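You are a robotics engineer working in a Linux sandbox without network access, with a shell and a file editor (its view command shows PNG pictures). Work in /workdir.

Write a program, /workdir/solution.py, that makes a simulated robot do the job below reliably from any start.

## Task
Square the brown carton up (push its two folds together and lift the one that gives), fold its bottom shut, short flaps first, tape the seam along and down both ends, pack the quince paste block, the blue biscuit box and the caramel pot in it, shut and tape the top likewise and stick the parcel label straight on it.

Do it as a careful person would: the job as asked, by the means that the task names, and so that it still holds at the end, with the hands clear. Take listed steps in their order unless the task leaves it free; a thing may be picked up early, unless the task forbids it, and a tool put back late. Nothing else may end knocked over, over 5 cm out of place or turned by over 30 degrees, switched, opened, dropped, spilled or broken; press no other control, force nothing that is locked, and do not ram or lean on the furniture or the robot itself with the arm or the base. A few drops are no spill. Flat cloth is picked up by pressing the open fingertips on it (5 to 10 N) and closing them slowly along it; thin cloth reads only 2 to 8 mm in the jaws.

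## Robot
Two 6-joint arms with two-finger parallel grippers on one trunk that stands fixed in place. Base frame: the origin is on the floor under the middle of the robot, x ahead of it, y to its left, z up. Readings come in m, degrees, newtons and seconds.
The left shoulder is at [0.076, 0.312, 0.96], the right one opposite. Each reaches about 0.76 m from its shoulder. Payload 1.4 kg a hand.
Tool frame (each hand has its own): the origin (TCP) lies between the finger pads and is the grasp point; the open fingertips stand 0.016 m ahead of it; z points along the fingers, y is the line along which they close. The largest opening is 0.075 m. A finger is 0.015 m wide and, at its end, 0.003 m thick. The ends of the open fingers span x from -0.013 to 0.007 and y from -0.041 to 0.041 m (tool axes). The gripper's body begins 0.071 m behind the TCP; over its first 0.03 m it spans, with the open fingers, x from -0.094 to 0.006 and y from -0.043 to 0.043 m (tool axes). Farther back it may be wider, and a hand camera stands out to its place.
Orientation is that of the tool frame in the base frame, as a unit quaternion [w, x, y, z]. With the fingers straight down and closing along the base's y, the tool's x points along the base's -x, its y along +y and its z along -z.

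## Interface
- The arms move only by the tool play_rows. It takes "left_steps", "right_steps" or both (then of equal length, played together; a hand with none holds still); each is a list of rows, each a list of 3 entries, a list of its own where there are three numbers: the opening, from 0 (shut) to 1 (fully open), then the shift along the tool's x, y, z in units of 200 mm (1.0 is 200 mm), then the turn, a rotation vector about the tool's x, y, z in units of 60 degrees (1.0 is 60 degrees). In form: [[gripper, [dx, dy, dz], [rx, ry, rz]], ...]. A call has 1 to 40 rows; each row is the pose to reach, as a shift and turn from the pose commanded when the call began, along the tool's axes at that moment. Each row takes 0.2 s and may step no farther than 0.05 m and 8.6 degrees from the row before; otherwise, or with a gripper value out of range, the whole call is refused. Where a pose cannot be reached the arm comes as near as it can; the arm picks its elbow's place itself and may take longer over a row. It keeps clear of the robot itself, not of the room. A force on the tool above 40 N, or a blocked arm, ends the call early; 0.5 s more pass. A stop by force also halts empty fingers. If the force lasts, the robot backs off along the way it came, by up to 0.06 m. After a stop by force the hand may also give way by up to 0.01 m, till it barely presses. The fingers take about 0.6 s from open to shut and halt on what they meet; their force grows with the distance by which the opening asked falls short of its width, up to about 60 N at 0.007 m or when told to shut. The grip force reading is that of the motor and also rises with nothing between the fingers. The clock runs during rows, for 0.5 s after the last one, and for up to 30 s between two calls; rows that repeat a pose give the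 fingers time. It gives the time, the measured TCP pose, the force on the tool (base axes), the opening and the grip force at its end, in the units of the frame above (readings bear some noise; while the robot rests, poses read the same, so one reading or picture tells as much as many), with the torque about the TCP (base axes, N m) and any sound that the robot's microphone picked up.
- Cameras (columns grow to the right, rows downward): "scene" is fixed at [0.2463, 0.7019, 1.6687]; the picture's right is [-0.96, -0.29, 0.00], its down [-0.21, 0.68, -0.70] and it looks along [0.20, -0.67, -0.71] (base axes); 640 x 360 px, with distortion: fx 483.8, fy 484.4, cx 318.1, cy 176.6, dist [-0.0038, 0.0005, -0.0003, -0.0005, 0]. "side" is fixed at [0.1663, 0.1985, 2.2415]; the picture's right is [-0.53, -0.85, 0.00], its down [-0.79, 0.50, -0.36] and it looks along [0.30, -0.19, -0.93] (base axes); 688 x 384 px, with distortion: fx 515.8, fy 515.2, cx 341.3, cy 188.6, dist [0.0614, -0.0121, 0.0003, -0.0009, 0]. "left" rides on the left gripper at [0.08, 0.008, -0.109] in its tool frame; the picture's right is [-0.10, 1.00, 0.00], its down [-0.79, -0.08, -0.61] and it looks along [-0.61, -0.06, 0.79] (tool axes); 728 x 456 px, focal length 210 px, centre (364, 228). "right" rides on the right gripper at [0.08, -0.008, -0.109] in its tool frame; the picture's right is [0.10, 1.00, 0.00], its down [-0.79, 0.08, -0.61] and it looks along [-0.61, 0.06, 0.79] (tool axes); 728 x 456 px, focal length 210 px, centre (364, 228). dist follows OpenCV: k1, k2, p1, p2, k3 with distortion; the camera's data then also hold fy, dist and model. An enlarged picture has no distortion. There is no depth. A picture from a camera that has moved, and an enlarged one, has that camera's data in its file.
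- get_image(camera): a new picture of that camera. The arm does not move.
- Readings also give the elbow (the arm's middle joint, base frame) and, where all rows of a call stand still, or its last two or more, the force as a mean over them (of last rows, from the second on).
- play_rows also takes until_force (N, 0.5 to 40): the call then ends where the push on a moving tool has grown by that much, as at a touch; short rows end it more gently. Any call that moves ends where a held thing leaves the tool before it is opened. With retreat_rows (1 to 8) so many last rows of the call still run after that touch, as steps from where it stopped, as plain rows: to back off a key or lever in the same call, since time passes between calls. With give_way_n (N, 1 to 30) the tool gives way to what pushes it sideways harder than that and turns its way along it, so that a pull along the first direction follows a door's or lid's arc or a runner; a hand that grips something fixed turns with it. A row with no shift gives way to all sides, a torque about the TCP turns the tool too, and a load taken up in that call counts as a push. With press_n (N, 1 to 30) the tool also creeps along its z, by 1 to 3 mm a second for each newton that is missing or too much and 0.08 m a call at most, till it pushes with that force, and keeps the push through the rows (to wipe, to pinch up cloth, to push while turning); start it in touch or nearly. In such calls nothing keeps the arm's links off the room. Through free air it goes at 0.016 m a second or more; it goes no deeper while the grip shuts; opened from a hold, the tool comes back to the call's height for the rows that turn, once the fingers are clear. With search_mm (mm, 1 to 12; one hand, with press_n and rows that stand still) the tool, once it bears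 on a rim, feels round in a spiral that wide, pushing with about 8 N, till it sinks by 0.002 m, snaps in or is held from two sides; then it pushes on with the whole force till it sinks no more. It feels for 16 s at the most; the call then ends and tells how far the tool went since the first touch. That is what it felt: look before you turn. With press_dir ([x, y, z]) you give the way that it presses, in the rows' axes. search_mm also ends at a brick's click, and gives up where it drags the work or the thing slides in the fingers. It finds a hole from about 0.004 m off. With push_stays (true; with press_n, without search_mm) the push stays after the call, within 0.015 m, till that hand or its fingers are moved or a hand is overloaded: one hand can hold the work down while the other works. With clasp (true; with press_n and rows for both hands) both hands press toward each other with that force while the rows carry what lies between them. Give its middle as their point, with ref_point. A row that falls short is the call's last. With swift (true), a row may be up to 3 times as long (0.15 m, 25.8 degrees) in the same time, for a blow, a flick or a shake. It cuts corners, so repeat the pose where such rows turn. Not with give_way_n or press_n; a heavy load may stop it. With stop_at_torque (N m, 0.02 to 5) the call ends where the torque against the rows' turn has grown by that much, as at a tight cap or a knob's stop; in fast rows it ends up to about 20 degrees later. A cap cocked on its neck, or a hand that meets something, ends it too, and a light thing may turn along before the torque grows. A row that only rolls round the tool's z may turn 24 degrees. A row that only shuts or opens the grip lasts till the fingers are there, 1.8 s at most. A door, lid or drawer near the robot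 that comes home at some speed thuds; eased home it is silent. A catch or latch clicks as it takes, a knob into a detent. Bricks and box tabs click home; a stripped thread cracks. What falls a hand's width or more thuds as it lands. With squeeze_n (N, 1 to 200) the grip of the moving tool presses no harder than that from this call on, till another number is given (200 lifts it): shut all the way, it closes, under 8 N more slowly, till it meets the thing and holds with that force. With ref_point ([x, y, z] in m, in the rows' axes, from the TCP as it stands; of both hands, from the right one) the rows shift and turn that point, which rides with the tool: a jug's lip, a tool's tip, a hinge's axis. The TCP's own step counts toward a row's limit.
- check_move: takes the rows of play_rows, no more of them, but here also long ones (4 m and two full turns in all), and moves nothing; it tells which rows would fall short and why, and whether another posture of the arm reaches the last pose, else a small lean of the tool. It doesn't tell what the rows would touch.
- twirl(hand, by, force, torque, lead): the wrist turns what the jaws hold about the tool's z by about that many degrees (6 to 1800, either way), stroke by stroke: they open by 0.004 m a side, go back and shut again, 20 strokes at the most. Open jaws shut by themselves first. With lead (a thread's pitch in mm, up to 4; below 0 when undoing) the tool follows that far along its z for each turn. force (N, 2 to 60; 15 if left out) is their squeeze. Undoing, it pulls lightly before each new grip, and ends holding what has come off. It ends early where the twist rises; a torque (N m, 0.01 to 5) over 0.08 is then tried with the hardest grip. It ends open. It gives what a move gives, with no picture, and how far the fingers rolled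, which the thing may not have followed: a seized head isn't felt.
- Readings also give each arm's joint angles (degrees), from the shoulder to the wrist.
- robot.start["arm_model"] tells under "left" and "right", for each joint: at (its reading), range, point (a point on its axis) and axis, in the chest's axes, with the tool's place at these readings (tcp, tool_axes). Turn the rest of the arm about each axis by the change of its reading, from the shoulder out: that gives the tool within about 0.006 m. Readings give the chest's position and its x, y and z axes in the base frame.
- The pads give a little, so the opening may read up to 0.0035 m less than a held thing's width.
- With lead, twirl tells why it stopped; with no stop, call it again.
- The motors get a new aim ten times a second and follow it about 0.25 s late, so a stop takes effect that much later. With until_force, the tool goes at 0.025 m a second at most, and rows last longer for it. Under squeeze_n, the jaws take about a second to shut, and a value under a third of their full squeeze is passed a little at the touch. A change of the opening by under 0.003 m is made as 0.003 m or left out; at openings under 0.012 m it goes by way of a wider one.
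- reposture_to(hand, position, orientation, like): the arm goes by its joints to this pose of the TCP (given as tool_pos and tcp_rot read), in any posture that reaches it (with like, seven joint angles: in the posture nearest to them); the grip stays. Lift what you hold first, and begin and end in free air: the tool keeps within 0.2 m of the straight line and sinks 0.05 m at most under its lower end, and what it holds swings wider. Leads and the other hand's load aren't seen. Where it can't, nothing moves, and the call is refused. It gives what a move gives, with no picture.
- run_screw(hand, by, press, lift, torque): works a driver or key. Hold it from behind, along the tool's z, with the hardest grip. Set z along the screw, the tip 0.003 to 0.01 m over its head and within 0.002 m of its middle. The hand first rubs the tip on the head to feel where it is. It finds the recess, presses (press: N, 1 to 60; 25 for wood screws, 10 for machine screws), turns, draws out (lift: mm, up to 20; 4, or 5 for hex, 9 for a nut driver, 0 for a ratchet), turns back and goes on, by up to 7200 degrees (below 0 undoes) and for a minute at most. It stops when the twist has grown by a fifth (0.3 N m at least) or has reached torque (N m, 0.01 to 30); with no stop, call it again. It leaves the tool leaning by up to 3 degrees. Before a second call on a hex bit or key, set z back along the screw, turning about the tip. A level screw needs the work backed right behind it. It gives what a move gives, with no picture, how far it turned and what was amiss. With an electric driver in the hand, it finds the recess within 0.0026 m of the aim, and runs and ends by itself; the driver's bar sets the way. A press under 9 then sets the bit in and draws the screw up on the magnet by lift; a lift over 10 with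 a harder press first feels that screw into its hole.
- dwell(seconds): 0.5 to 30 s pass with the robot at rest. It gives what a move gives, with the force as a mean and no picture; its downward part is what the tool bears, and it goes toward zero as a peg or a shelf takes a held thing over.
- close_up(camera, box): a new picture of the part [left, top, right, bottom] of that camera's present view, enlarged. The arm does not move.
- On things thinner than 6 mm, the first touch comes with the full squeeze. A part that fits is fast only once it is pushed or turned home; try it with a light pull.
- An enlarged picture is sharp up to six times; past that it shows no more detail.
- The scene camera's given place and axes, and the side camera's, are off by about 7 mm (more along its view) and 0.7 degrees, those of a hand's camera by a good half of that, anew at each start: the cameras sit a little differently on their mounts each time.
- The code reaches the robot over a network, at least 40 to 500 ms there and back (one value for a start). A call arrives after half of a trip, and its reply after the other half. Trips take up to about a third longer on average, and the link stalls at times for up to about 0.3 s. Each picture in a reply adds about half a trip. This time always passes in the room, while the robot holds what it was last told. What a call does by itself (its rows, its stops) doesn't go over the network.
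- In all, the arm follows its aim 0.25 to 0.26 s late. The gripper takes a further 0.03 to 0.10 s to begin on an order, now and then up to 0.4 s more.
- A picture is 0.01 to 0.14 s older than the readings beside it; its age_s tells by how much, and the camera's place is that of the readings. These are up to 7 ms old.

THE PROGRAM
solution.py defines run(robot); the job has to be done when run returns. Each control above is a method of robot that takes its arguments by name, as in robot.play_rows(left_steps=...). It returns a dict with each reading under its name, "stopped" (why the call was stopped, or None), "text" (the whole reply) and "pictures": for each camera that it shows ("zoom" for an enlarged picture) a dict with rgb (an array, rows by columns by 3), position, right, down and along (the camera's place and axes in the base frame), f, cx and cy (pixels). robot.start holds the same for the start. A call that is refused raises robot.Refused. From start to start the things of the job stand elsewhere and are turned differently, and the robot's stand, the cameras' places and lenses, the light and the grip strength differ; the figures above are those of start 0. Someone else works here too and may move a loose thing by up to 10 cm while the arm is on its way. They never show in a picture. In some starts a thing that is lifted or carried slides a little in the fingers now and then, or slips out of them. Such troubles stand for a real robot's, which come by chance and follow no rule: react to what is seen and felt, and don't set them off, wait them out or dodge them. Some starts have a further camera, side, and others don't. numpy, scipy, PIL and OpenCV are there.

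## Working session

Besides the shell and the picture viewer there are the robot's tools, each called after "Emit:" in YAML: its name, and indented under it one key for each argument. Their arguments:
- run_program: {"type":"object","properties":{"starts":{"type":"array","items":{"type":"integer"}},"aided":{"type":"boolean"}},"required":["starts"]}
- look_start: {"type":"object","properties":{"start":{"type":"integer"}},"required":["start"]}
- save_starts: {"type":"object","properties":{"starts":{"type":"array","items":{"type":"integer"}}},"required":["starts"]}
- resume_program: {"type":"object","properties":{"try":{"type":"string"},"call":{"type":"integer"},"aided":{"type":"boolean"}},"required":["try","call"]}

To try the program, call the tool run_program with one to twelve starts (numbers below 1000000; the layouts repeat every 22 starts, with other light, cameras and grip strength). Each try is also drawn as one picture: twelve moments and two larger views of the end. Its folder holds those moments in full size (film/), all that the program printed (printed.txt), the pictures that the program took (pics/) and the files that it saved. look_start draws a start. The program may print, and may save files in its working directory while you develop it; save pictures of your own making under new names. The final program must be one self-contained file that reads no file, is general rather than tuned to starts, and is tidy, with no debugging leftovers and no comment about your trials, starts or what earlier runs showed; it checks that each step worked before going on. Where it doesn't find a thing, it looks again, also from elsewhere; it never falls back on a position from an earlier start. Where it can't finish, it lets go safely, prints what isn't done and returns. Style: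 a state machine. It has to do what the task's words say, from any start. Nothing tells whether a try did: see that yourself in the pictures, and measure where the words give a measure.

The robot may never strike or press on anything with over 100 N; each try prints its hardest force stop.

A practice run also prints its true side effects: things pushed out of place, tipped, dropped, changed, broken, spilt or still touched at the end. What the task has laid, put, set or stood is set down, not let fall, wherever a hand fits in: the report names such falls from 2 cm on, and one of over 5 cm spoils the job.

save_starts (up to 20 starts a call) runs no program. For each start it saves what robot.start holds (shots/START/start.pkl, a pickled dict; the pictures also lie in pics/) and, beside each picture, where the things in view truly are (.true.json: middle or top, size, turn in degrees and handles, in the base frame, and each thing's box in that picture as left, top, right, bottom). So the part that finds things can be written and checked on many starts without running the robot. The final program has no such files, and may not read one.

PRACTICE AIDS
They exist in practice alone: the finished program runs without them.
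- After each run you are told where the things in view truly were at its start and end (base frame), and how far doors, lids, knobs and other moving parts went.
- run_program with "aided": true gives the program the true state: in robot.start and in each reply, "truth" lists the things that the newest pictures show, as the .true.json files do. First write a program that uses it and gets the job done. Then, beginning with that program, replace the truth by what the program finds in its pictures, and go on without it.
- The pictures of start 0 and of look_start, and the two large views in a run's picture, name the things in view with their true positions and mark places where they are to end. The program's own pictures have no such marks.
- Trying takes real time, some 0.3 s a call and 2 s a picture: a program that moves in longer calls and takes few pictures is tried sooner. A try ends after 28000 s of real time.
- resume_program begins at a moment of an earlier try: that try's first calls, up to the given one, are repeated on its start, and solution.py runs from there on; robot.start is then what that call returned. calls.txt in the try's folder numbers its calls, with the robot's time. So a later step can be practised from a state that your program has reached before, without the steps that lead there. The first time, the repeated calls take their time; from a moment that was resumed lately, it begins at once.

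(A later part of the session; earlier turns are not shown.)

```bash
cd /workdir/src; cat g_goods.py f_scene.py k_pack.py
```

```text
# ================================================================ handling the goods

PACKING_TILT = {QUINCE: 0, BISCUITS: 0, POT: -30}
CARRYING_TILTS = (-50, -42, -30, -15, 0, 15, 30)
GOODS_SQUEEZE = 12


def goods_grip(name, tilt):
    """The left hand's pose over a thing's place: it closes across the thing and leans along it."""
    return at_point((0, 0, KINDS[name].size[2] - 0.024), rot(Y, -tilt) @ aim(-Z, X))


def opening_for(thickness):
    return float(np.clip(thickness + 0.025, 0.057, 0.075))


def footprint(name):
    """A thing's outline as balls."""
    length, width, height = KINDS[name].size
    if name == POT:
        return vec((0, 0, height / 2, width / 2))
    return vec(*[(x, y, height / 2, 0.003) for x in np.linspace(-1, 1, 7) * length / 2 for y in np.linspace(-1, 1, 3) * width / 2])


def open_carton(W):
    """The carton with flared short flaps as obstacles."""
    return [block(W, (0, 0, -0.015), (LONG + 0.01, SHORT + 0.01, HIGH + FLAP)), block(W, (0, 0, 0.045), (LONG + 0.09, SHORT, 0.04))]


def surroundings(scene, name):
    """All that a thing and the hand on it have to keep clear of."""
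    flat = [block(on_table(scene.tube), (0, 0, 0), (HIGH + 2 * FLAP, LONG + SHORT, 0.02))] if scene.box is None else None
    return scene.obstacles(name) + (flat or open_carton(scene.rim()))


def low_room(rig, T, hand="left"):
    """An arm's room at a pose low over the table, where a tightly folded arm would meet its own foot."""
    return min(rig.room(hand, T), 169 - rig.motors(hand, T)[2])


def grasps(rig, name, place, tilts, blocks, spare=0.0):
    """The ways to take a thing, best first, as (its frame, grip); with spare, they allow for a place that is a little off."""
    ways, hand = [], hand_balls(opening_for(KINDS[name].size[1]))
    for yaw in np.arange(0, 360, 15) if name == POT else (place[2], place[2] + 180):
        for tilt in tilts:
            S, G = on_table((*place[:2], yaw)), goods_grip(name, tilt)
            room = min(low_room(rig, shifted(S @ G, farther * X)) for farther in {0, 0.012 * spare})
            if room > 2 + 5 * spare:
                gap = min(clearance(shifted(S @ G, up * Z), hand, blocks) for up in (0, 0.02, 0.05))
                if gap > 0.003 + 0.006 * spare and clearance(S @ G, hand, [TABLE_TOP]) > 0.004:
                    ways.append((min(room, 15) + 1000 * min(gap, 0.02) - abs(tilt) / 5, S, G))
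    return [way[1:] for way in sorted(ways, key=lambda way: -way[0])]


def packing_spot(scene):
    """Where the carton stands, with its seam from right to left, to be packed and to have its short flaps folded."""
    return vec(max(0.425, 0.532 - scene.support((0.45, 0))), 0.01, 90)


def opening_spot(scene):
    """Where the flat carton has room for a hand at either fold."""
    return vec(np.clip(scene.places[LABEL][0] - 0.2, 0.42, 0.47), max(-0.11, scene.places[GUN][1] + 0.335), 0, 2)


def out_of_way(scene, name, place, margin=0.0):
    balls = footprint(name)
    return (apply(on_table(place), balls[:, :3])[:, 1] - balls[:, 3]).min() > opening_spot(scene)[1] + 0.275 + margin


def ready(scene, name, place, spare=0.0):
    """Whether a thing can be taken from there as it has to be held for packing."""
    blocks = scene.obstacles(name) + open_carton(rim_frame(packing_spot(scene), False))
    return bool(grasps(scene.rig, name, place, [PACKING_TILT[name]], blocks, spare))


def far_away(scene, name):
    return norm(scene.places[name][:2] - arm_base("left")[:2]) - 0.45


def lanes(scene, but):
    """The ways along which goods that are out of reach have to be drawn near, as obstacles."""
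    blocks = []
    for name in scene.goods(but):
        place, length = scene.places[name], far_away(scene, name)
        if length > 0 and not grasps(scene.rig, name, place, CARRYING_TILTS, []):
            way = heading(vec(*place[:2], 0) - arm_base("left"))
            blocks.append(block(on_table((*place[:2], way)), (-length / 2, 0, 0), (length + 0.06, 0.1, 0.1)))
    return blocks


def free_spots(scene, name, G):
    """Where a thing held with this grip can be set down beside the work area, best first."""
    blocks, here = surroundings(scene, name), scene.places[name]
    taken = blocks + lanes(scene, name)
    roomy = scene.support((0.5, 0.33)) > 0.03
    outward = -1 if name == POT and roomy else 1
    spots = [vec(x, y, yaw) for x in np.arange(0.28, 0.73, 0.01) for y in np.arange(0.2, 0.46, 0.015) if scene.support((x, y)) > 0.028
             for yaw in range(-90, 270, 30)]
    for spot in sorted(spots, key=lambda s: 2 * abs(s[1] - 0.33) - outward * s[0] + 0.1 * norm(s[:2] - here[:2]) + 0.08 * abs(sind(s[2]))):
        S = on_table(spot)
        if (out_of_way(scene, name, spot, 0.008) and clearance(S, footprint(name), taken) > (0.028 if roomy else 0.016)
                and low_room(scene.rig, S @ G) > 4 and clearance(S @ G, OPEN_HAND, blocks) > 0.008):
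            yield spot


def hover(scene, hand, name, choose, width):
    """Brings the open hand over a thing, following it if it has moved; returns the thing's frame and the grip."""
    rig, seen_from_afar = scene.rig, False
    for _ in range(4):
        way = choose(scene.places[name])
        if way is None:
            raise Trouble(f"the {name} can't be taken where it is")
        S, G = way
        rig.travel({hand: width}, **{hand: [rig.eased(hand, shifted(S @ G, up * Z)) for up in (0.16, 0.11)]})
        for low in (False, True):
            before = scene.places[name]
            if low:
                above = rig.eased(hand, shifted(S @ G, 0.045 * Z))
                rig.move(hand, above)
                rig.settle(**{hand: above})
            found = scene.see(name, [rig.look(hand)]) or seen_from_afar
            moved = scene.places[name] - before
            if not found or norm(moved[:2]) > 0.015 or name != POT and abs(wrap(moved[2], 180)) > 10:
                rig.move(hand, rig.eased(hand, shifted(S @ G, 0.15 * Z)))
                if not found:
                    scene.seek(name)
                    seen_from_afar = near(scene.places[name], before, 0.012, 10)
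                break
            S = on_table((*scene.places[name][:2], heading(S[:3, 0]) + (0 if name == POT else wrap(moved[2], 180))))
        else:
            return S, G
    raise Trouble(f"the {name} doesn't stay in its place")


def take(scene, hand, name, choose, thickness, squeeze):
    rig = scene.rig
    S, G = hover(scene, hand, name, choose, opening_for(thickness))
    rig.move(hand, *[rig.eased(hand, shifted(S @ G, up * Z)) for up in (0.04, 0.025)], S @ G, step=0.015)
    rig.settle(within=0.003, **{hand: S @ G})
    rig.jaws(squeeze, **{hand: 0})
    if not 0.76 * thickness < rig.opening(hand) < thickness + 0.005:
        raise Trouble(f"the {name} is not in the jaws")
    return S, G


def take_goods(scene, name, choose):
    S, G = take(scene, "left", name, choose, KINDS[name].size[1], GOODS_SQUEEZE)

    def put_back():
        scene.rig.travel(carrying=True, left=scene.rig.eased("left", shifted(S @ G, 0.2 * Z)))
        set_down(scene, name, S, G, 0.06)
    scene.put_back["left"] = put_back
    return S, G


def present_grip(rig, name, G):
    """The grip as the hand's camera shows it, since a thing may slide in the jaws."""
    kind, T = KINDS[name], rig.tool("left") @ inv(G)
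    if rig.opening("left") < kind.size[1] / 2:
        raise Trouble(f"the {name} has slipped out")
    shifts = (np.linspace(-1, 1, 41) * kind.size[0] / 4, (-0.001, 0, 0.001), np.arange(-0.015, 0.007, 0.003))
    slid, plain = best_shift(rig.look("left"), [part[0][0] for part in kind.at(np.eye(4))], T, shifts)
    print('   grip', name[0], fm(1000 * slid), '%.2f' % plain, true_slide(rig, name, T))
    return pose(-slid * (1, 0, 1)) @ G if plain > 0.4 else G


def lower(scene, name, E, G, lift):
    """Lowers a thing from so high over the place E till it stands; returns the hand's pose."""
    rig = scene.rig
    P = E @ present_grip(rig, name, G)
    rig.move("left", *[rig.eased("left", shifted(P, up * Z)) for up in (lift, 0.015)], step=0.015, carrying=True)
    rig.settle(left=shifted(P, 0.015 * Z))
    rig.move("left", shifted(rig.cmd["left"], -0.018 * Z), step=0.01)
    scene.put_back["left"] = None
    scene.places[name] = vec(*E[:2, 3], heading(E[:3, 0]))
    return P


def set_down(scene, name, E, G, lift):
    rig, P = scene.rig, lower(scene, name, E, G, lift)
    rig.jaws(left=0.075)
    rig.move("left", *[rig.eased("left", shifted(P, up * Z)) for up in (0.04, 0.12)])
    if not scene.see(name, [rig.look("left")]):
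        scene.seek(name)


def carrying_way(scene, name, S, E, G):
    """A thing's frames from S to E and how high to lift it: low, round the other things, or else over them."""
    rig, blocks, shift = scene.rig, surroundings(scene, name), (E - S)[:3, 3]
    roll = rig.motors("left", E @ G)[5] - rig.motors("left", S @ G)[5]
    turn = roll + wrap(heading(E[:3, 0]) - heading(S[:3, 0]) - roll)
    ways = [[shifted(S, s * shift + bow * sind(180 * s) * toward(heading(shift) + 90)) @ placed(0, 0, 0, s * turn) for s in np.linspace(0, 1, 13)]
            for bow in sorted(np.linspace(-0.18, 0.18, 13), key=abs)]
    for way in ways:
        if all(scene.support(T[:2, 3]) > 0.02 and clearance(T, footprint(name), blocks) > 0.014
               and clearance(shifted(T @ G, 0.015 * Z), OPEN_HAND, blocks) > 0.005 and low_room(rig, T @ G) > 0 for T in way[1:]):
            return way, 0.02
    return ways[0], 0.07


def carry(scene, name, suits):
    """Takes a thing and carries it over the best free spot that suits(spot, its frame, grip).

    Returns the spot's frame, the grip and the height, or None if there is no such way."""
    rig, plan = scene.rig, {}

    def choose(place):
        for S, G in grasps(rig, name, place, CARRYING_TILTS, surroundings(scene, name))[:6]:
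            plan["spot"] = next((spot for spot in free_spots(scene, name, G) if suits(spot, S, G)), None)
            if plan["spot"] is not None:
                return S, G
        return None
    if choose(scene.places[name]) is None:
        return None
    S, G = take_goods(scene, name, choose)
    way, lift = carrying_way(scene, name, S, on_table(plan["spot"]), G)
    print('   carry', name[0], fm(plan["spot"] * (1000, 1000, 1)), lift)
    rig.move("left", *[rig.eased("left", shifted(T @ G, lift * Z)) for T in way], carrying=True)
    return way[-1], G, lift


def set_aside(scene, name, for_packing):
    """Sets a thing beside the work area; tells whether it had a way to do so."""
    held = carry(scene, name, lambda spot, S, G: not for_packing or ready(scene, name, spot, 1))
    if held:
        set_down(scene, name, *held)
    return bool(held)


def white_side(scene, look):
    """The way that the white face of a box on its side looks."""
    T, (_, thick, high) = on_table(scene.places[look]), KINDS[look].size
    view = max(scene.views(T[:3, 3], 0.1, ["left"]), key=lambda view: abs(unit((view.T - T)[:3, 3]) @ T[:3, 1]))
    side = np.sign((view.T - T)[:3, 3] @ T[:3, 1])
    patch = apply(T, [[(x, side * thick / 2, 0.8 * high) for x in np.linspace(-0.03, 0.03, 15)]])
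    return side * T[:3, 1] * (1 if among(colour_at(view, view.project(patch)), (WHITE, CARDBOARD)).mean() > 0.4 else -1)


def lay_flat(scene, name):
    """Tips a box that has fallen on its side back over its lower edge, where there is room for that."""
    rig, look = scene.rig, ON_SIDE[name]
    blocks, white, (_, thick, high) = surroundings(scene, look), white_side(scene, look), KINDS[look].size
    plan = {}

    def suits(spot, S, G, up):
        E, sense = on_table(spot), -np.sign(up @ S[:3, 1])
        plan["tips"] = [E @ turned(inv(E), X, -sense * a, sense * thick / 2 * Y) for a in (15, 30, 44, 58)]
        flat, last = E @ pose(sense * (thick + high) / 2 * Y), plan["tips"][-1] @ E @ G
        return (scene.support(flat[:2, 3]) > 0.04 and clearance(flat, footprint(name), blocks) > 0.02
                and rig.room("left", last) > 3 and clearance(last, hand_balls(thick + 0.01), blocks + [TABLE_TOP]) > 0.004)
    held = carry(scene, look, lambda *way: suits(*way, white)) or carry(scene, look, lambda *way: suits(*way, -white))
    if not held:
        raise Trouble(f"the {name} can't be laid flat")
    P = lower(scene, look, *held)
    rig.move("left", *[tip @ P for tip in plan["tips"]], turn=5)
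    P = plan["tips"][-1] @ P
    P = shifted(P, 0.012 * np.sign(P[2, 1]) * P[:3, 1])
    back = P @ pose(-0.06 * Z)
    rig.jaws(left=thick + 0.008)
    rig.go({"left": P, "width": {"left": thick + 0.032}}, step=0.004)
    rig.move("left", rig.eased("left", back), rig.eased("left", shifted(back, 0.12 * Z)), step=0.012)
    scene.seek(name, look)


def hooks(name, place):
    """Ways to get the fingers' straight edge behind a thing, best first: over its far edge, else round a far corner.

    Each is the hand's pose, the force with which it bears on the thing, and the shift that it gives it."""
    length, width, height = KINDS[name].size
    top, corners = vec(*place[:2], TABLE + height), apply(on_table(place), KINDS[name].bodies[0])
    way = heading(top - arm_base("left"))
    askew = wrap(place[2] - way, 180)
    edge = width / 2 if name == POT else 1 / max(abs(2 * cosd(askew) / length), abs(2 * sind(askew) / width))
    for pitch in range(54, 23 if name == POT else 29, -2):
        yield at_point(top + edge * toward(way), aim(toward(way, pitch), -Z), STRAIGHT_EDGE - 0.015 * Z), -3 * Z, -0.09 * toward(way)
    sense = math.copysign(1, askew)
    for swing in sense * np.arange(40, -5, -1):
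        across = toward(way + swing + 90 * sense)
        corner = vec(*corners[np.argmin(corners @ across), :2], TABLE + 0.026)
        yield at_point(corner, aim(toward(way + swing, 19), across - 0.25 * Z), STRAIGHT_EDGE - 0.006 * Z), across, 0.04 * across - 0.005 * toward(way)


def draw_near(scene, name):
    """Draws a thing that is too far to be taken toward the left shoulder."""
    rig, place, blocks = scene.rig, scene.places[name], scene.obstacles(name) + [TABLE_TOP]
    for T, force, shift in hooks(name, place):
        if rig.room("left", T) > 3 and min(clearance(shifted(T, s * shift), hand_balls(0.014), blocks) for s in (0, 0.5, 1)) > 0.008:
            break
    else:
        raise Trouble(f"the {name} is out of reach")
    print('   draw', fm(T[:3, 2], 2), fm(T[:3, 1], 2))
    off = -0.014 * unit(force)
    scene.approach(name, "left", 0.014 if force[2] else 0, [rig.eased("left", shifted(T, off + up * Z)) for up in (0.13, 0.04)], 0.025)
    rig.move("left", shifted(T, off), *[rig.order("left", shifted(T, s * shift), force) for s in np.linspace(0, 1, 4)], step=0.006)
    rig.move("left", *[rig.eased("left", shifted(T, shift + off + up * Z)) for up in (0, 0.1)], step=0.015)
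    scene.places[name] = place + shift
    for other in scene.goods():
        if norm(scene.places[other][:2] - scene.places[name][:2]) < 0.13:
            scene.seek(other)


def bring_near(scene, name):
    """Draws a thing nearer, or first sets aside what is in its way."""
< truncated lines 306-390 >
...       others = {other: place for other, place in self.places.items() if other not in (name, *other_looks)}
        bodies = [apply(on_table(place), body) for other, place in others.items() for body in KINDS[other].bodies]
        views = [view.beside(bodies + (lying(self.tube) if self.box is None else standing(self.box, self.legs))) for view in views]
        found = {look: find(views, look, others.values(), self.places.get(look)) for look in (name, *other_looks)}
        look = max(found, key=lambda look: found[look][1])
        if found[look][0] is None:
            return None
        self.places = {**others, look: found[look][0]}
        return look

    def approach(self, name, hand, width, way, within=0.012):
        """Brings the hand near a thing and makes sure that this is still where it was seen, from afar if the hand hides it."""
        known = self.places[name]
        self.rig.travel({hand: width}, **{hand: way})
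        hidden = not self.see(name, self.views(on_table(known)[:3, 3] + 0.05 * Z, 0.18, [hand]))
        if hidden:
            self.rig.travel(**{hand: way[0]})
            self.seek(name)
        print('   approach', name, hidden, fm((self.places[name] - known) * (1000, 1000, 1)))
        if norm((self.places[name] - known)[:2]) > within:
            raise Trouble(f"the {name} has moved")
        if hidden:
            self.rig.travel(**{hand: way})

    def seek(self, name, *other_looks):
        """Looks for a thing with all cameras, from one posture after another."""
        self.home()
        views = []
        for q in [None, *POSTURES[[6, 0, 3, 5, 4]]]:
            if q is not None:
                self.rig.travel(**{h: self.rig.true_pose(h, q) for h in HANDS})
            views += [self.rig.look(camera) for camera in self.rig.cameras]
            if self.see(name, views, *other_looks):
                return self.home()
        self.home()
        if not any(self.see(name, [view for view in views if view.camera == h], *other_looks) for h in HANDS):
            raise Trouble(f"the {name} is not to be seen")

    def goods(self, but=None):
        """The goods that lie flat on the table."""
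        return [name for name in GOODS if name in self.places and name != but]

    def obstacles(self, but=None):
        blocks = []
        for name, place in self.places.items():
            T, corners = on_table(place), np.concatenate(KINDS[name].bodies)
            if name == LABEL:
                T = on_table((*place[:2], wrap(place[2], 180)))
                blocks.append(block(T, (0.026, 0, 0.037), (0.122, 0.12, 0.075)))
            if name != but:
                blocks.append(block(T, (corners.min(0) + corners.max(0)) / 2, KINDS[name].size))
        return blocks

    # ---- the carton

    def fit_carton(self, views, expected, radii=(30, 15, 8, 4, 3)):
        """The lying tube's or the standing carton's values near the expected ones, and how well the pictures agree."""
        if len(expected) == 4:
            x, votes = fit(views, lambda x: [(lying(x), (CARDBOARD,), (TOP,))], expected, (0.025, 0.025, 9, 10), radii)
        else:
            x, votes = fit(views, lambda x: [(standing(x, self.legs), (CARDBOARD,), (TOP, WHITE))], expected,
                           (0.02, 0.02, 8, 3, 8, 8, 8, 8), radii)
        return x, agreement(votes[0])

    def carton_views(self, hands=HANDS, wider=0.0):
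        if self.box is None:
            return self.views(apply(on_table(self.tube), (0, 0, 0.05)), 0.22 + wider, hands)
        return self.views(self.rim()[:3, 3] - 0.04 * Z, 0.19 + wider, hands)

    def find_carton(self):
        """Sees where the carton is and how far it is folded; returns the views."""
        known = self.tube if self.box is None else self.box
        shapes = [known] + ([vec(*known[:3], corner) for corner in (2, 45, 90)] if self.box is None else
                            [vec(*known[:4], *flaps) for flaps in FLAP_STATES if abs(flaps[1] - known[5::2].mean()) < 45])
        self.home()
        views = self.carton_views()
        for attempt, posture in enumerate([None, None, *POSTURES[[8, 1, 4]]]):
            if posture is not None:
                self.rig.travel(**{h: self.rig.true_pose(h, posture) for h in HANDS})
            if attempt:
                views = self.carton_views(wider=0.13) + views[1:]
            moves = itertools.product(*[np.arange(-0.12, 0.13, 0.04)] * 2, (-25, 0, 25)) if attempt else [(0, 0, 0)]
            fits = [(*self.fit_carton(views[:3], shape + np.pad(move, (0, len(shape) - 3))), shape is known) for move in moves for shape in shapes]
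            x, share = self.fit_carton(views, max(fits, key=lambda f: f[1] + 0.04 * f[2])[0])
            if share > (0.7 if attempt else 0.85):
                self.tube, self.box = (x, None) if self.box is None else (None, x)
                self.share = share, attempt
                if posture is not None:
                    self.home()
                return views
        raise Trouble("the carton is not to be seen")

    def confirm_carton(self, hands):
        """Makes sure, while these hands are on their way to it, that the carton is where it was seen."""
        known, views = self.tube if self.box is None else self.box, self.carton_views(hands)
        (seen, share), (close, close_share) = self.fit_carton(views, known), self.fit_carton(views, known, (8, 4, 3))
        print('   confirm', fm((seen - known)[:3] * (1000, 1000, 1)), '%.2f' % share, fm((close - known)[:3] * (1000, 1000, 1)), '%.2f' % close_share)
        if not near(close if close_share > max(0.6, share - 0.03) else seen, known, 0.012, 6):
            raise Trouble("the carton has moved")

    def rim(self):
        return rim_frame(self.box, self.legs)


# ================================================================ turning the carton over and packing it

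PACKING = {POT: (-0.066, 0.0), BISCUITS: (0.032, 0.0), QUINCE: (0.032, 0.042)}   # in this order: place along the seam, height above the floor
TURNING_DEPTH, TURNING_WIDTH = 0.066, 0.045                                       # below the rim; between a hand's fingertips


def sideways(hand, tip, inward, camera, tilt):
    """The pose whose fingers point inward and down by the tilt, as far as the wrist can swing."""
    T = at_point(tip, aim(inward, camera))
    for _ in range(3):
        ahead = unit((apply(T, WRIST_IN_TOOL) - arm_base(hand)) * (1, 1, 0))
        share = max(inward @ ahead, 0.12)
        z = math.sqrt(1 - share ** 2) * side_of(hand) * cross(ahead, Z) + share * ahead - max(math.tan(math.radians(tilt)), 0.3 * share) * Z
        T = at_point(tip, aim(z, camera), vec(-0.003, 0, 0.016))
    return T


def clasping(rig, width):
    """What gives both hands' commands for the long walls on either side of a frame F in the carton."""
    def clasp(F, roll, tilt, push=7.0, gap=0.0):
        stage = {}
        for h in HANDS:
            out = side_of(h) * F[:3, 1]
            T = sideways(h, F[:3, 3] + (SHORT / 2 + CARD + gap) * out, -out, F[:3, :3] @ rot(Y, roll) @ X, tilt)
            stage[h] = rig.order(h, shifted(T, abs(T[:3, 1] @ out) * width / 2 * out), push * (0.07 * Z - out))
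        return stage
    return clasp


def cramped(rig, stage):
    """Whether the right wrist would come too near to the robot's body."""
    wrist = chain("right", rig.motors("right", stage["right"]))[0][3] + rig.shift["right"] * X
    return clearance(pose(wrist), vec((0, 0, 0, 0.041)), [ROBOT_BODY]) < 0


def turning_hold(scene):
    """How far beyond its middle the carton has to be clasped for turning, lest the right wrist be cramped."""
    clasp = clasping(scene.rig, TURNING_WIDTH)
    return next((along for along in (0, 0.007, 0.014, 0.021)
                 if not cramped(scene.rig, clasp(scene.rim() @ pose((along, 0, -TURNING_DEPTH)), 0, 7, 0, 0.022))), 0.028)


def turn_over(scene):
    """Clasps the carton by its long walls, rolls it over in the air and sets it on its taped bottom."""
    rig, clasp, along, x = scene.rig, clasping(scene.rig, TURNING_WIDTH), turning_hold(scene), packing_spot(scene)[0] + 0.01
    first, high = scene.rim() @ pose((along, 0, -TURNING_DEPTH)), pose((0.43, 0, TABLE + 0.185))
    last = pose((x - along, -0.07, TABLE + TURNING_DEPTH + CARD))
    arrive(scene, {h: TURNING_WIDTH for h in HANDS}, **clasp(first, 0, 7, 0, 0.022))
    rig.go(clasp(first, 0, 7, 0), clasp(first, 0, 7), step=0.008)
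    rig.go(*[clasp(shifted(blend(first, high, s), 0.015 * sind(180 * s) * Z), 0, 7 - 7 * s) for s in np.linspace(0.1, 1, 10)], step=0.015)
    rig.go(*[clasp(high, roll, 0) for roll in range(10, 181, 10)], turn=6)
    rig.go(*[clasp(blend(high, shifted(last, 0.02 * Z), s), 180, 20 * s) for s in np.linspace(0.2, 1, 5)], step=0.015)
    rig.go(clasp(shifted(last, -0.003 * Z), 180, 20), step=0.006)
    rig.go(clasp(last, 180, 20, 0), clasp(last, 180, 20, 0, 0.025), step=0.008)
    rig.go(clasp(shifted(last, 0.17 * Z), 180, 30, 0, 0.04))
    scene.box, scene.legs = vec(x, -0.07, 0, scene.box[3], *UPRIGHT), False


def push_end(scene, along):
    """Pushes the packed carton along its seam with the right hand's open fingers on the rim of an end wall."""
    rig, W, sense = scene.rig, scene.rim(), np.sign(along)
    bearing = vec(-0.034 if along > 0 else 0.006, 0, -0.009)

    def pushing(ahead, up=0.0, force=0.0):
        T = W @ at_point((sense * (ahead - LONG / 2 - CARD), 0, up), aim(toward(0, 68), -Z), bearing)
        return rig.order("right", T, sense * force * W[:3, 0], bearing)
    arrive(scene, {"right": 0.075}, right=pushing(-0.035, 0.03))
    rig.move("right", pushing(-0.035), pushing(0, force=3), pushing(abs(along), force=4), step=0.01)
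    rig.move("right", pushing(abs(along) - 0.025), pushing(abs(along) - 0.025, 0.12), step=0.015)
    scene.box[:3] += along * W[:3, 0]


def shove(scene, spot):
    """Slides the folded carton toward a spot, either along its seam or across it, between both hands."""
    rig, W, here, clasp = scene.rig, scene.rim(), scene.box[:3], clasping(scene.rig, 0.075)
    turn = wrap(spot[2] - here[2], 180)
    ways = np.column_stack([toward(here[2]), toward(here[2] + 90 + turn / 2)])
    along, across = np.linalg.solve(ways[:2], (spot - here)[:2])
    lengthwise = abs(along) > min(0.05, max(abs(across), abs(turn) / 300))
    if lengthwise and not scene.legs:
        push_end(scene, along)
        return
    change = ways[:, 0] * along if lengthwise else ways[:, 1] * across + turn * Z
    holds = [pose((x, 0, -0.06 if scene.legs else -0.022)) for x in (0, 0.015, 0.03)]
    hold = next((F for F in holds if not cramped(rig, clasp(W @ F, 90, 50, 0, 0.02))), holds[-1])
    way = [rim_frame(here + s * change, scene.legs) @ hold for s in np.linspace(0, 1, 9)]
    arrive(scene, {h: 0.075 for h in HANDS}, **clasp(way[0], 90, 50, 0, 0.02))
    rig.go(clasp(way[0], 90, 50, 0), *[clasp(F, 90, 50, 6) for F in way], clasp(way[-1], 90, 50, 0), clasp(way[-1], 90, 50, 0, 0.02), step=0.01)
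    rig.go(clasp(shifted(way[-1], 0.13 * Z), 90, 50, 0, 0.03))
    scene.box[:3] += change


def shift_open_carton(scene, spot):
    """Slides the open carton to a spot by the middle of a long flap."""
    rig = scene.rig
    carry_by_flap(scene, spot, pose((0.01, 0.072, 0.052), lean_axes(30, 0, 180)))
    rig.jaws(right=0.03)
    rig.move("right", rig.eased("right", rig.cmd["right"] @ pose(-0.075 * Z)))


def take_again(scene, name, G):
    """Takes hold of a thing that has fallen into the carton, if the hand has room there; returns its frame or None."""
    rig, W, view = scene.rig, scene.rim(), scene.rig.look("left")
    walls = [block(W, middle, size) for s in (-1, 1) for middle, size in (((0, s * (SHORT / 2 + 0.01), -0.015), (LONG, 0.02, HIGH + FLAP)),
                                                                          ((s * (LONG / 2 + 0.01), 0, -HIGH / 2), (0.02, SHORT, HIGH)))]
    play = (vec(LONG, SHORT) - KINDS[name].size[:2]) / 2 + 0.004
    frames = [W @ placed(0, 0, 2 * CARD - HIGH + level, yaw) for level in {0, PACKING[name][1]} for yaw in ([0] if name == POT else range(-48, 49, 4))]
    shifts = (np.arange(-play[0], play[0], 0.003), np.arange(-play[1], play[1], 0.0025), (0,))
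    shift, plain, S = max(((*best_shift(view, [KINDS[name].face], F, shifts, 0), F) for F in frames), key=lambda found: found[1])
    S = S @ pose(shift)
    way = [shifted(S @ G, up * Z) for up in (0.1, 0.05, 0.03, 0)]
    print('   inside', fm(1000 * (inv(W) @ S)[:3, 3]), '%.0f %.2f' % (heading((inv(W) @ S)[:3, 0]), plain), true_slide(rig, name, S))
    if plain < 0.62 or rig.room("left", S @ G) < 1 or min(clearance(T, OPEN_HAND, walls) for T in way) < -0.004:
        return None
    rig.move("left", *[rig.eased("left", T) for T in way[:3]], step=0.015)
    rig.settle(left=way[2])
    rig.move("left", shifted(rig.cmd["left"], -0.03 * Z), step=0.01)
    rig.jaws(GOODS_SQUEEZE, left=0)
    return S


def pack(scene, name):
    """Sets a thing down at its place in the carton; it comes from the table, or from where it has fallen in."""
    rig, (along, level), G = scene.rig, PACKING[name], goods_grip(name, PACKING_TILT[name])
    E = scene.rim() @ pose((along, 0, 2 * CARD - HIGH + level))

    def above(height):
        """The hand's pose with the thing so high over its place; higher up it keeps nearer to the middle."""
        return rig.eased("left", E @ pose((-along * np.interp(height + level, (0.02, 0.12), (0, 0.45)), 0, height)) @ G)
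    over = above(0.19 - level)
    if name in scene.places:
        S, _ = take_goods(scene, name, lambda place: next(iter(grasps(rig, name, place, [PACKING_TILT[name]], surroundings(scene, name))), None))
        rig.travel(carrying=True, left=[*[rig.eased("left", shifted(S @ G, up * Z)) for up in (0.04, 0.12, 0.2)], over])
        scene.confirm_carton(["left"])
        G = present_grip(rig, name, G)
        rig.move("left", above(0.17 - level), above(0.125 - level), above(0.075 - level), above(0.018), step=0.015, carrying=True)
    else:
        rig.travel({"left": 0.075}, left=[rig.eased("left", shifted(over, 0.06 * Z)), over])
        S = take_again(scene, name, G)
        if S is None:
            print(f"The {name} stays as it has fallen into the carton.")
            return
        rig.move("left", rig.eased("left", shifted(S @ G, (E[2, 3] - S[2, 3] + 0.04) * Z)), above(0.04), above(0.018), step=0.015, carrying=True)
    rig.settle(left=above(0.018))
    rig.move("left", shifted(rig.cmd["left"], -0.021 * Z), step=0.008)
    print('   down', fm(1000 * (inv(E) @ rig.tool("left") @ inv(G))[:3, 3]))
    if rig.opening("left") < KINDS[name].size[1] / 2:
        raise Trouble(f"the {name} has slipped out")
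    if (inv(E) @ rig.tool("left") @ inv(G))[2, 3] > 0.016:
        raise Trouble(f"the {name} doesn't go down into the carton")
    scene.put_back["left"] = None
    scene.places.pop(name, None)
    rig.jaws(left=0.072)
    rig.move("left", above(0.05), above(0.125 - level), over, step=0.02)
```

```bash
cd /workdir/src; sed -n 50,100p /workdir/runs/140_start182/log.txt | cut -c1-400; echo; sed -n 1,14p /workdir/runs/140_start176/log.txt | cut -c1-400; sed -n 300,341p g_goods.py; sed -n 1,50p f_scene.py
```

```text
   confirm (-0,0,-0) 0.96 (-0,0,-0) 0.97
   box (422,11,90,89,-0,-36,-1,-38) e (-3,-1,0,0,-1,-0,-0,0)  a0.96
MARK pack279 t481
   confirm (-1,-1,-0) 0.92 (-1,-1,-0) 0.92
   grip c (-5,0,-0) 0.78 T(-1,-3,0)tilt1
   down (-1,-1,-0)
   box (422,11,90,89,-0,-36,-1,-38) e (-3,-1,0,0,-1,-1,1,-0)  a0.95
   goods c(-63,-4,-72)y54 t0
MARK pack299 t508
   [308 play_rows] stopped in row 9 (left hand): the held thing left the tool

   at trouble L p(511,243,976) e(-0,0,0) 0.0d F(-2,0,-0) o29.0 | R p(318,-335,1096) e(0,-0,-0) 0.0d F(1,0,0) o0.0
 T: sq89.2 bb=90 fb=90 lt=-38 rb=90 rt=-36 p(422,10,792) x(0.00,0.00,1.00) y(-0.01,-1.00,0.00)
pack: stopped in row 9 (left hand): the held thing left the tool; the commanded pose is now the measured one
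MARK recover318 t540

   at trouble L p(502,258,779) e(1,-0,0) 0.4d F(1,-0,2) o48.4 | R p(316,-335,1094) e(0,1,-2) 0.0d F(0,-1,1) o15.0
 T: sq89.2 bb=90 fb=90 lt=-38 rb=90 rt=-36 p(422,10,792) x(0.00,0.00,1.00) y(-0.01,-1.00,0.00)
recover: the biscuit box on its side is not in the jaws
MARK recover359 t582

   at trouble L p(501,259,779) e(1,0,1) 0.2d F(-1,0,0) o48.4 | R p(318,-337,1096) e(3,-1,1) 0.1d F(0,-2,0) o29.9
 T: sq89.2 bb=90 fb=90 lb=90 rb=90 rt=-36 p(422,10,792) x(-0.00,0.00,1.00) y(-0.01,-1.00,0.00)
recover: the biscuit box on its side is not in the jaws
MARK recover401 t624

   at trouble L p(500,256,780) e(1,-1,2) 0.2d F(-1,-0,0) o48.8 | R p(315,-334,1097) e(-0,2,2) 0.3d F(-0,-1,1) o45.1
 T: sq89.2 bb=90 fb=90 lb=90 rb=90 rt=-36 p(422,10,792) x(-0.00,0.00,1.00) y(-0.01,-1.00,0.00)
recover: the biscuit box on its side is not in the jaws
MARK recover444 t668

   at trouble L p(499,256,780) e(1,1,2) 0.3d F(0,-0,1) o48.4 | R p(317,-336,1095) e(2,-1,0) 0.2d F(1,-1,0) o60.1
 T: sq89.2 bb=90 fb=90 lb=90 rb=90 rt=-36 p(422,10,792) x(-0.00,0.00,1.00) y(-0.01,-1.00,0.00)
recover: the biscuit box on its side is not in the jaws
MARK recover485 t709
   B(503,253,-67)e(-3,2,0) Q(583,350,-60)e(-3,2,-0)
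   box (422,11,90,89,-0,-36,-1,-38) e (-3,-0,0,-0,0,0,1,0)  a0.95
   goods c(-63,-4,-72)y54 t0
MARK pack501 t715
   confirm (-1,-1,-0) 0.90 (-0,-1,-0) 0.91
   grip b (-1,1,-3) 0.85 T(1,-2,1)tilt7
   down (0,0,-2)
   box (422,11,90,89,-0,-36,-1,-38) e (-3,-0,0,-0,0,1,0,-0)  a0.95
   goods c(-63,-4,-72)y54 t0 b(32,-0,-75)y0 t3
MARK pack522 t750
   confirm (-0,-1,-0) 0.88 (-0,-1,-0) 0.87
   grip q (2,1,3) 0.81 T(2,-3,3)tilt5
   down (-8,-2,0)
   box (422,11,90,89,-0,-36,-1,-38) e (-3,-1,0,-0,-0,0,0,0)  a0.95
   goods c(-63,-4,-72)y54 t0 b(32,-0,-75)y0 t3 q(18,-1,-37)y0 t3
MARK spread544 t785

   B(501,120,-6)e(4,-0,-1) Q(633,250,25)e(4,0,0) C(463,241,0)e(5,-0,-0)
MARK clear37 t41
   carry b (520,335,180) 0.07
   grip b (-4,0,-0) 0.75 T(2,0,4)tilt1
   carry q (400,350,-90) 0.07
   grip q (0,-1,-0) 0.74 T(6,-4,2)tilt2
   C(463,241,0)e(5,-0,-0) B(521,335,180)e(5,0,-0) Q(403,347,-90)e(3,2,-0)
   tube (526,-188,9,1) e (4,-1,-0,-1) tilt0 a0.98
MARK drag82 t100
   confirm (-6,-1,0) 0.87 (-1,-1,0) 0.88
   tube (479,-117,3,2) e (4,-1,-0,-0) tilt0 a0.97
MARK square92 t118
   confirm (-1,1,0) 0.85 (-1,1,0) 0.85
   [98 play_rows] stopped in row 8 (left hand): the force on the tool passed its limit at 40 N (the readings are from after the stop)
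        if norm(scene.places[other][:2] - scene.places[name][:2]) < 0.13:
            scene.seek(other)


def bring_near(scene, name):
    """Draws a thing nearer, or first sets aside what is in its way."""
    for other in scene.goods(name):
        in_lane = clearance(on_table(scene.places[other]), footprint(other), lanes(scene, other)) < 0.012
        if in_lane and (set_aside(scene, other, True) or set_aside(scene, other, False)):
            return
    draw_near(scene, name)


def make_ready(scene, name):
    """Brings a thing toward a place from where it can be packed, or else moves its nearest neighbour."""
    if set_aside(scene, name, True):
        return
    if far_away(scene, name) > 0:
        return bring_near(scene, name)
    nearest = sorted(scene.goods(), key=lambda other: norm(scene.places[other][:2] - scene.places[name][:2]))
    if not any(set_aside(scene, other, False) for other in nearest):
        raise Trouble(f"the {name} can't be taken where it is")


def clear_table(scene):
    """Sets the goods beside the work area; where there is room, so that they can be taken for packing."""
    for _ in range(16):
        todo = sorted(GOODS, key=lambda name: -scene.places[name][1])
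        waiting = [name for name in todo if not out_of_way(scene, name, scene.places[name])]
        if not waiting:
            for name in todo:
                if not ready(scene, name, scene.places[name]):
                    set_aside(scene, name, True)
            return
        if any(set_aside(scene, name, True) for name in waiting) or any(set_aside(scene, name, False) for name in waiting):
            continue
        far = max(waiting, key=lambda name: far_away(scene, name))
        if far_away(scene, far) > 0:
            bring_near(scene, far)
        elif not any(set_aside(scene, name, False) for name in todo[::-1] if name not in waiting):
            break
    raise Trouble("the goods are still in the way")


# ================================================================ what is known of the table

HOME = {"left": vec(-8, -20, 109, 57, 63, -14), "right": vec(-24, -24, 104, 63, 58, -30)}
UPRIGHT, ONE_FOLDED, FOLDED, SHUT = (0, 0, 0, 0), (50, 86, 0, 86), (50, 86, 50, 86), (90, 90, 90, 90)
FLAP_STATES = (UPRIGHT, (0, 60, 0, 60), (22, 80, 0, 84), ONE_FOLDED, FOLDED, SHUT)


def near(place, spot, distance, degrees):
    return norm(place[:2] - spot[:2]) < distance and abs(wrap(place[2] - spot[2])) < degrees


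class Scene:
    """The places of the things and the carton's state, as last seen."""

    def __init__(self, rig):
        self.rig, self.places, self.overview, self.edges = rig, {}, None, None
        self.tube = None                      # the lying carton: x, y, yaw, corner
        self.box, self.legs = None, True      # the standing one: x, y, heading, corner, four flaps
        self.gun_home = None                  # where the gun belongs
        self.gun_away = False
        self.put_back = dict.fromkeys(HANDS)  # for a hand that carries something, what sets that down again

    def survey(self, postures):
        views, self.places = calibrate(self.rig, postures)
        self.overview = next(view for view in views if view.camera == "scene")
        flat = self.places.pop(FLAT)
        self.tube = vec(flat[0], flat[1], wrap(flat[2], 180), 2.0)
        bare = cv2.morphologyEx(np.uint8(top_view(views, TABLE)[TOP] > 0.5), cv2.MORPH_OPEN, np.ones((5, 5)))
        _, parts, sizes, _ = cv2.connectedComponentsWithStats(bare)
        cells = GRID[parts == 1 + np.argmax(sizes[1:, cv2.CC_STAT_AREA])]
        self.edges = cv2.convexHull(cells.astype(np.float32))

    def support(self, point):
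        """How far a point lies inside the table's edge."""
        return cv2.pointPolygonTest(self.edges, (float(point[0]), float(point[1])), True)

    def home(self, *hands):
        self.rig.travel(**{h: self.rig.true_pose(h, HOME[h]) for h in hands or HANDS})

    def views(self, point, radius, hands=HANDS):
        return [self.rig.zoom(self.overview, point, radius)] + [self.rig.look(h) for h in hands]

    # ---- loose things

    def see(self, name, views, *other_looks):
        """Updates a thing's place from the views; returns the one of its looks that fits best, or None."""
        others = {other: place for other, place in self.places.items() if other not in (name, *other_looks)}
        bodies = [apply(on_table(place), body) for other, place in others.items() for body in KINDS[other].bodies]
```

```bash
cd /workdir/src; cat z_job.py; cat off.py | head -100
```

```text
# ================================================================ the job


MILESTONES = ("squared", "bottom taped", *PACKING, "top taped", "labelled")
WITH_GOODS = ("clear", "bring", "pack", "recover")


class Job:
    """The state machine. A working state does one step; "inspect" then looks at the carton and names the next state."""

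    def __init__(self, robot):
        self.rig = Rig(robot)
        self.scene = Scene(self.rig)
        self.done = []
        self.spot = self.taping_spot = None     # where the carton is to go next, and where it is taped
        self.tries = collections.Counter()

    def work(self, state="survey"):
        while state != "finished" and self.tried(state) < 6:
            self.tries[state, len(self.done)] += 1
            try:
                state = getattr(self, state)() or "inspect"
            except (Trouble, self.rig.robot.Refused) as trouble:
                print(f"{state}: {trouble}")
                self.let_go()
                state = "survey" if state == "survey" else "recover" if state in WITH_GOODS else "inspect"
        missing = [f"{step} packed" if step in GOODS else step for step in MILESTONES if step not in self.done]
        print("The job is done." if state == "finished" else f"Given up at '{state}'. Not done: {', '.join(missing)}.")

    def tried(self, state):
        return self.tries[state, len(self.done)]

    def forget(self, *states):
        for state in states:
            self.tries[state, len(self.done)] = 0

    def at_spot(self, spot, state):
        """This state, or first the one that brings the folded carton to the spot for it."""
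        self.spot, box, support = spot, self.scene.box, self.scene.support
        there = near(box, spot, 0.027, 8) and support(box) > min(0.06, support(spot) - 0.012)
        return state if there or self.tried("shove") > min(self.tried(state) + 2, 4) else "shove"

    def reach(self, milestone):
        if milestone not in self.done:
            self.done.append(milestone)

    def let_go(self):
        """Takes the hands off the work, the upper one first; what they carry goes back to its place."""
        rig = self.rig
        rig.wait(1)
        for h in sorted(HANDS, key=lambda h: -apply(rig.tool(h), WRIST_IN_TOOL)[2]):
            put_back = self.scene.put_back[h] if rig.opening(h) > 0.015 else None
            here = rig.tool(h)
            try:
                rig.cmd[h] = rig.order(h, here) if put_back else here
                rig.sync(h)
                if put_back:
                    rig.move(h, rig.order(h, shifted(here, max(0.03, 1.0 - here[2, 3]) * Z)), step=0.015)
                    put_back()
                else:
                    rig.jaws(**{h: min(0.075, rig.opening(h) + 0.015)})
                    back = shifted(here @ pose(-0.06 * Z), 0.02 * Z)
                    rig.move(h, *[rig.eased(h, shifted(back, s * max(0.0, 1.02 - back[2, 3]) * Z)) for s in (0, 0.3, 0.6, 1)], step=0.015)
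                self.scene.home(h)
            except (Trouble, rig.robot.Refused) as trouble:
                print(f"letting go: {trouble}")
            self.scene.put_back[h] = rig.load[h] = None

    # ---- states that look

    def survey(self):
        self.scene.survey(POSTURES)
        self.scene.home()
        for name in (*GOODS, GUN, LABEL):
            if name not in self.scene.places:
                self.scene.seek(name)
        return "clear"

    def inspect(self):
        scene = self.scene
        views = scene.find_carton()
        self.forget("inspect")
        if scene.box is None:
            if not all(out_of_way(scene, name, scene.places[name]) for name in GOODS):
                return "clear"
            if scene.tube[3] > (86 if self.tried("square") < 3 else 78):
                return "stand"
            return "square" if near(scene.tube, opening_spot(scene), *((0.025, 8) if lies_flat(scene) else (0.15, 20))) else "drag"
        self.reach("squared")
        end = "bottom" if scene.legs else "top"
        if scene.gun_away:
            return "return_gun"
        if scene.box[6] > 41:
            if f"{end} taped" not in self.done:
                if not (self.tried("tape") and taped(scene, views)):
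                    return self.at_spot(self.taping_spot, "tape")
                self.reach(f"{end} taped")
            if scene.legs:
                roomy = vec(packing_spot(scene)[0] + 0.01, -0.15, -8)
                return self.at_spot(roomy, "turn") if turning_hold(scene) > 0.015 else "turn"
            if not label_on_top(scene, views):
                return self.at_spot(labelling_spot(scene), "label")
            return "finished" if "labelled" in self.done else "smooth"
        if scene.box[4] > 41:
            return "second_flap"
        if not near(scene.box, packing_spot(scene), 0.025, 10):
            return "place"
        if not scene.legs and self.unpacked():
            if "flared" not in self.done:
                return "flare"
            name = self.unpacked()[0]
            spare = self.tried("pack") > self.tried("bring") + 1
            return "bring" if name in scene.places and not ready(scene, name, scene.places[name], spare) else "pack"
        barred = not scene.legs or max(scene.box[[4, 6]]) > 5 or self.tried("first_flaps")
        if barred and not half_folded(scene) and self.tried("spread") <= self.tried("first_flaps"):
            return "spread"
        return "first_flaps"

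    def recover(self):
        """Finds the goods again. One that is gone from the table after the hand was over the open carton has fallen in."""
        scene = self.scene
        over_carton = not scene.legs and norm(self.rig.tool("left")[:2, 3] - scene.box[:2]) < 0.2
        for name in self.unpacked():
            try:
                scene.seek(name, ON_SIDE.get(name, name))
            except Trouble:
                if not over_carton or name != self.unpacked()[0]:
                    raise
                scene.places.pop(name, None)
        for name, look in ON_SIDE.items():
            if look in scene.places:
                lay_flat(scene, name)
                return "recover"
        return "inspect"

    # ---- states that work

    def clear(self):
        clear_table(self.scene)

    def drag(self):
        drag_flat(self.scene)

    def square(self):
        square_up(self.scene)

    def stand(self):
        stand_up(self.scene)

    def place(self):
        shift_open_carton(self.scene, packing_spot(self.scene))

    def spread(self):
        spread_long_flaps(self.scene)

    def flare(self):
        flare_short_flaps(self.scene)
        self.reach("flared")

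    def first_flaps(self):
        fold_first_flaps(self.scene)

    def second_flap(self):
        self.taping_spot = taping_spot(self.scene)
        carry_by_flap(self.scene, self.taping_spot, flap_pinch(self.scene.box[6]))
        fold_second_long_flap(self.scene)

    def shove(self):
        shove(self.scene, self.spot)

    def tape(self):
        tape_seam(self.scene)

    def return_gun(self):
        if return_gun(self.scene):
            self.forget("return_gun", "shove")
            return "inspect"
        self.spot = spot_off_gun(self.scene)
        if near(self.scene.box, self.spot, 0.01, 5):
            raise Trouble("the gun is out of reach")
        return "shove"

    def turn(self):
        turn_over(self.scene)

    def unpacked(self):
        return [name for name in PACKING if name not in self.done]

    def bring(self):
        make_ready(self.scene, self.unpacked()[0])

    def pack(self):
        name = self.unpacked()[0]
        pack(self.scene, name)
        self.reach(name)

    def label(self):
        stick_label(self.scene)

    def smooth(self):
        smooth_label(self.scene)
        self.reach("labelled")


def run(robot):
    Job(robot).work()
import os,pickle,json,glob,sys
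for p in sorted(glob.glob('/workdir/src/?_*.py'))+['/workdir/src/devtools.py']: exec(compile(open(p).read(),p,'exec'))
def start(i): return pickle.load(open(f'/workdir/shots/{i}/start.pkl','rb'))
def true0(i):
    th={}
    for f in glob.glob(f'/workdir/shots/{i%22}/pics/*.true.json')+glob.glob(f'/workdir/shots/{i%22+22}/pics/*.true.json'):
        for t in json.load(open(f))['things']: th.setdefault(t['name'],t)
    return th
def rundir(n):
    a=str(n).split(':'); return glob.glob(f'/workdir/runs/{int(a[0]):03d}_'+('start'+a[1] if len(a)>1 else '*'))[0]
def loadv(n,name):
    b=rundir(n)+'/'+name
    v=View.__new__(View); v.camera='scene'; v.__dict__.update(pickle.load(open(b+'.pkl','rb'))); v.rgb=np.array(Image.open(b+'.png').convert('RGB')); v.covered=np.zeros(v.rgb.shape[:2],'u1'); return v
def loadp(path):
    d=json.load(open(path.replace('.png','.json'))); d['rgb']=np.array(Image.open(path).convert('RGB')); return View(d,path.split('_')[-1][:-4])
def ortho(v,origin,ex,ey,xr,yr,res,grid=0.02):
    """image columns along ex, rows along -ey"""
    xs=np.arange(xr[0],xr[1],res); ys=np.arange(yr[1],yr[0],-res)
    P=np.asarray(origin)+xs[None,:,None]*ex+ys[:,None,None]*ey
    uv=v.project(P).astype('f4'); im=cv2.remap(v.rgb,uv[...,0],uv[...,1],cv2.INTER_LINEAR)
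    im=np.clip((im/255.)**0.7*255*1.15,0,255).astype('u1')
    if grid:
        for g in np.arange(math.ceil(xr[0]/grid),xr[1]/grid):
            c=int(round((g*grid-xr[0])/res))
            if c<im.shape[1]: im[::5,c]=(255,255,0); cv2.putText(im,'%d'%round(g*grid*1000),(c+1,10),0,0.35,(255,255,255),1)
        for g in np.arange(math.ceil(yr[0]/grid),yr[1]/grid):
            r=int(round((yr[1]-g*grid)/res))
            if r<im.shape[0]: im[r,::5]=(255,255,0); cv2.putText(im,'%d'%round(g*grid*1000),(1,r-1),0,0.35,(255,255,255),1)
    return im
def put(ims,cols=2,out='/tmp/m.png'):
    h=max(i.shape[0] for i in ims); w=max(i.shape[1] for i in ims)
    W=np.zeros((h*((len(ims)+cols-1)//cols),w*cols,3),'u1')
    for j,i in enumerate(ims): W[(j//cols)*h:(j//cols)*h+i.shape[0],(j%cols)*w:(j%cols)*w+i.shape[1]]=i if i.ndim==3 else i[...,None]
    Image.fromarray(W).save(out)
def mkview(d):
    v=View.__new__(View); v.__dict__.update(d); v.covered=np.zeros(v.colours.shape,'u1') if d.get('colours') is not None else d.get('covered'); return v
def survey(n):
    V,th=pickle.load(open(rundir(n)+'/survey.pkl','rb')); return [mkview(d) for d in V],th
def line(im,v,P,col,closed=True):
    P=np.asarray(P)
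    if (apply(inv(v.T),P)[:,2]>0.03).all(): cv2.polylines(im,[np.int32(np.clip(v.project(P),-3000,3000)*16)],closed,col,1,cv2.LINE_AA,4)
def draw_truth(v,th):
    im=v.rgb.copy()
    for n,t in th.items():
        if 'carton' in n or 'size' not in t or 'gun' in n or 'feeder' in n: continue
        s=vec(*t['size'])/2; R=rot(Z,t['yaw']); c=np.array(t['centre'])
        line(im,v,[c+R@(s*(a,b,1)) for a,b in ((1,1),(1,-1),(-1,-1),(-1,1))],(0,255,0))
    C,sq,fl=true_carton(th)
    for w,e in FLAPS:
        if w in ('back','left') or sq>20:
            h,a,d,n,wd=flap_frame(w,e,fl.get((w,e),0),sq); line(im,v,apply(C,[h+a*wd/2,h+a*wd/2+d*FLAP,h-a*wd/2+d*FLAP,h-a*wd/2]),(255,255,0))
    return im
def state(n,markname):
    st=pickle.loads(zlib.decompress(pickle.load(open(rundir(n)+'/marks.pkl','rb'))[markname]))
    rig=Rig.__new__(Rig); rig.__dict__.update(st['rig']); scene=Scene(rig); scene.__dict__.update(st['scene']); scene.overview=mkview(st['ov'])
    s0=start(0); rig.seat={h:inv(forward(h,np.delete(s0[h+'_joint angles'],2)))@View(s0['pictures'][h],h).T for h in HANDS}
    return scene,rig
def rebuild(rig,path,camera=None):
    v=loadp(path); cam=v.camera=camera or v.camera; zoomed='zoom' in path
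    if cam in HANDS:
        v.seat=rig.seat[cam]; v.joints=inverse(cam,v.T@inv(v.seat)); v.T=rig.true_pose(cam,v.joints)@rig.mount[cam]@v.seat
    else: v.T=rig.mount[cam]@v.seat
    v.colours=colours_of(v.rgb,np.median(rig.table_tones[cam],axis=0) if hasattr(rig,'table_tones') else rig.table_tone[cam]); return v
def pics(n,cam): return sorted(glob.glob(f'{rundir(n)}/pics/*_{cam}.png'))
def drawn(v,bodies,cls=False):
    im=PAL[v.colours].copy() if cls else v.rgb.copy(); o=outline(v,v.T,bodies)
    if o:
        for p in o[3]: cv2.circle(im,tuple(np.int32(np.round(p))),1,(0,255,0),-1)
    return im
def shot_index(run):
    calls=[l.split() for l in open(rundir(run)+'/calls.txt') if l[0].isdigit()]
    ns=[int(c[0]) for c in calls if c[-1] in ('get_image','close_up')]
    fs=sorted((p for p in glob.glob(rundir(run)+'/pics/*.png') if not os.path.basename(p).startswith('000_')),key=lambda p:int(os.path.basename(p).split('_')[0]))
    return dict(zip(ns[len(ns)-len(fs):],fs))
def shot(rig,run,call):
    p=shot_index(run)[call]; return rebuild(rig,p,'scene' if 'zoom' in p else None)
def bright(im): return np.clip((im/255.)**0.75*255,0,255).astype('u1')

_AV={}
def allviews(run):
    if run not in _AV:
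        D={}; f=open(rundir(run)+'/views.pkl','rb')
        try:
            while True: r=pickle.load(f); D[r[0]]=r[1:]
        except EOFError: pass
        fs=sorted((p for p in glob.glob(rundir(run)+'/pics/*.png') if not os.path.basename(p).startswith('000_')),key=lambda p:int(os.path.basename(p).split('_')[0]))
        _AV[run]=D,shot_index(run)
    return _AV[run]
def getview(run,n):
    D,I=allviews(run); d,tone,th,tools=D[n]; v=mkview(d); v.rgb=loadp(I[n]).rgb; v.colours=colours_of(v.rgb,tone); v.th,v.tools=th,tools; return v
def layouts():
    out={}
    for d in sorted(glob.glob('/workdir/runs/*_start*')):
        r,s=os.path.basename(d).split('_start')
        if int(r)<77 or not os.path.exists(d+'/marks.pkl'): continue
        m=[k for k in pickle.load(open(d+'/marks.pkl','rb')) if k.startswith('clear3')]
        if m: out[int(s)%22]=(r+':'+s,m[0])
    return dict(sorted(out.items()))
```

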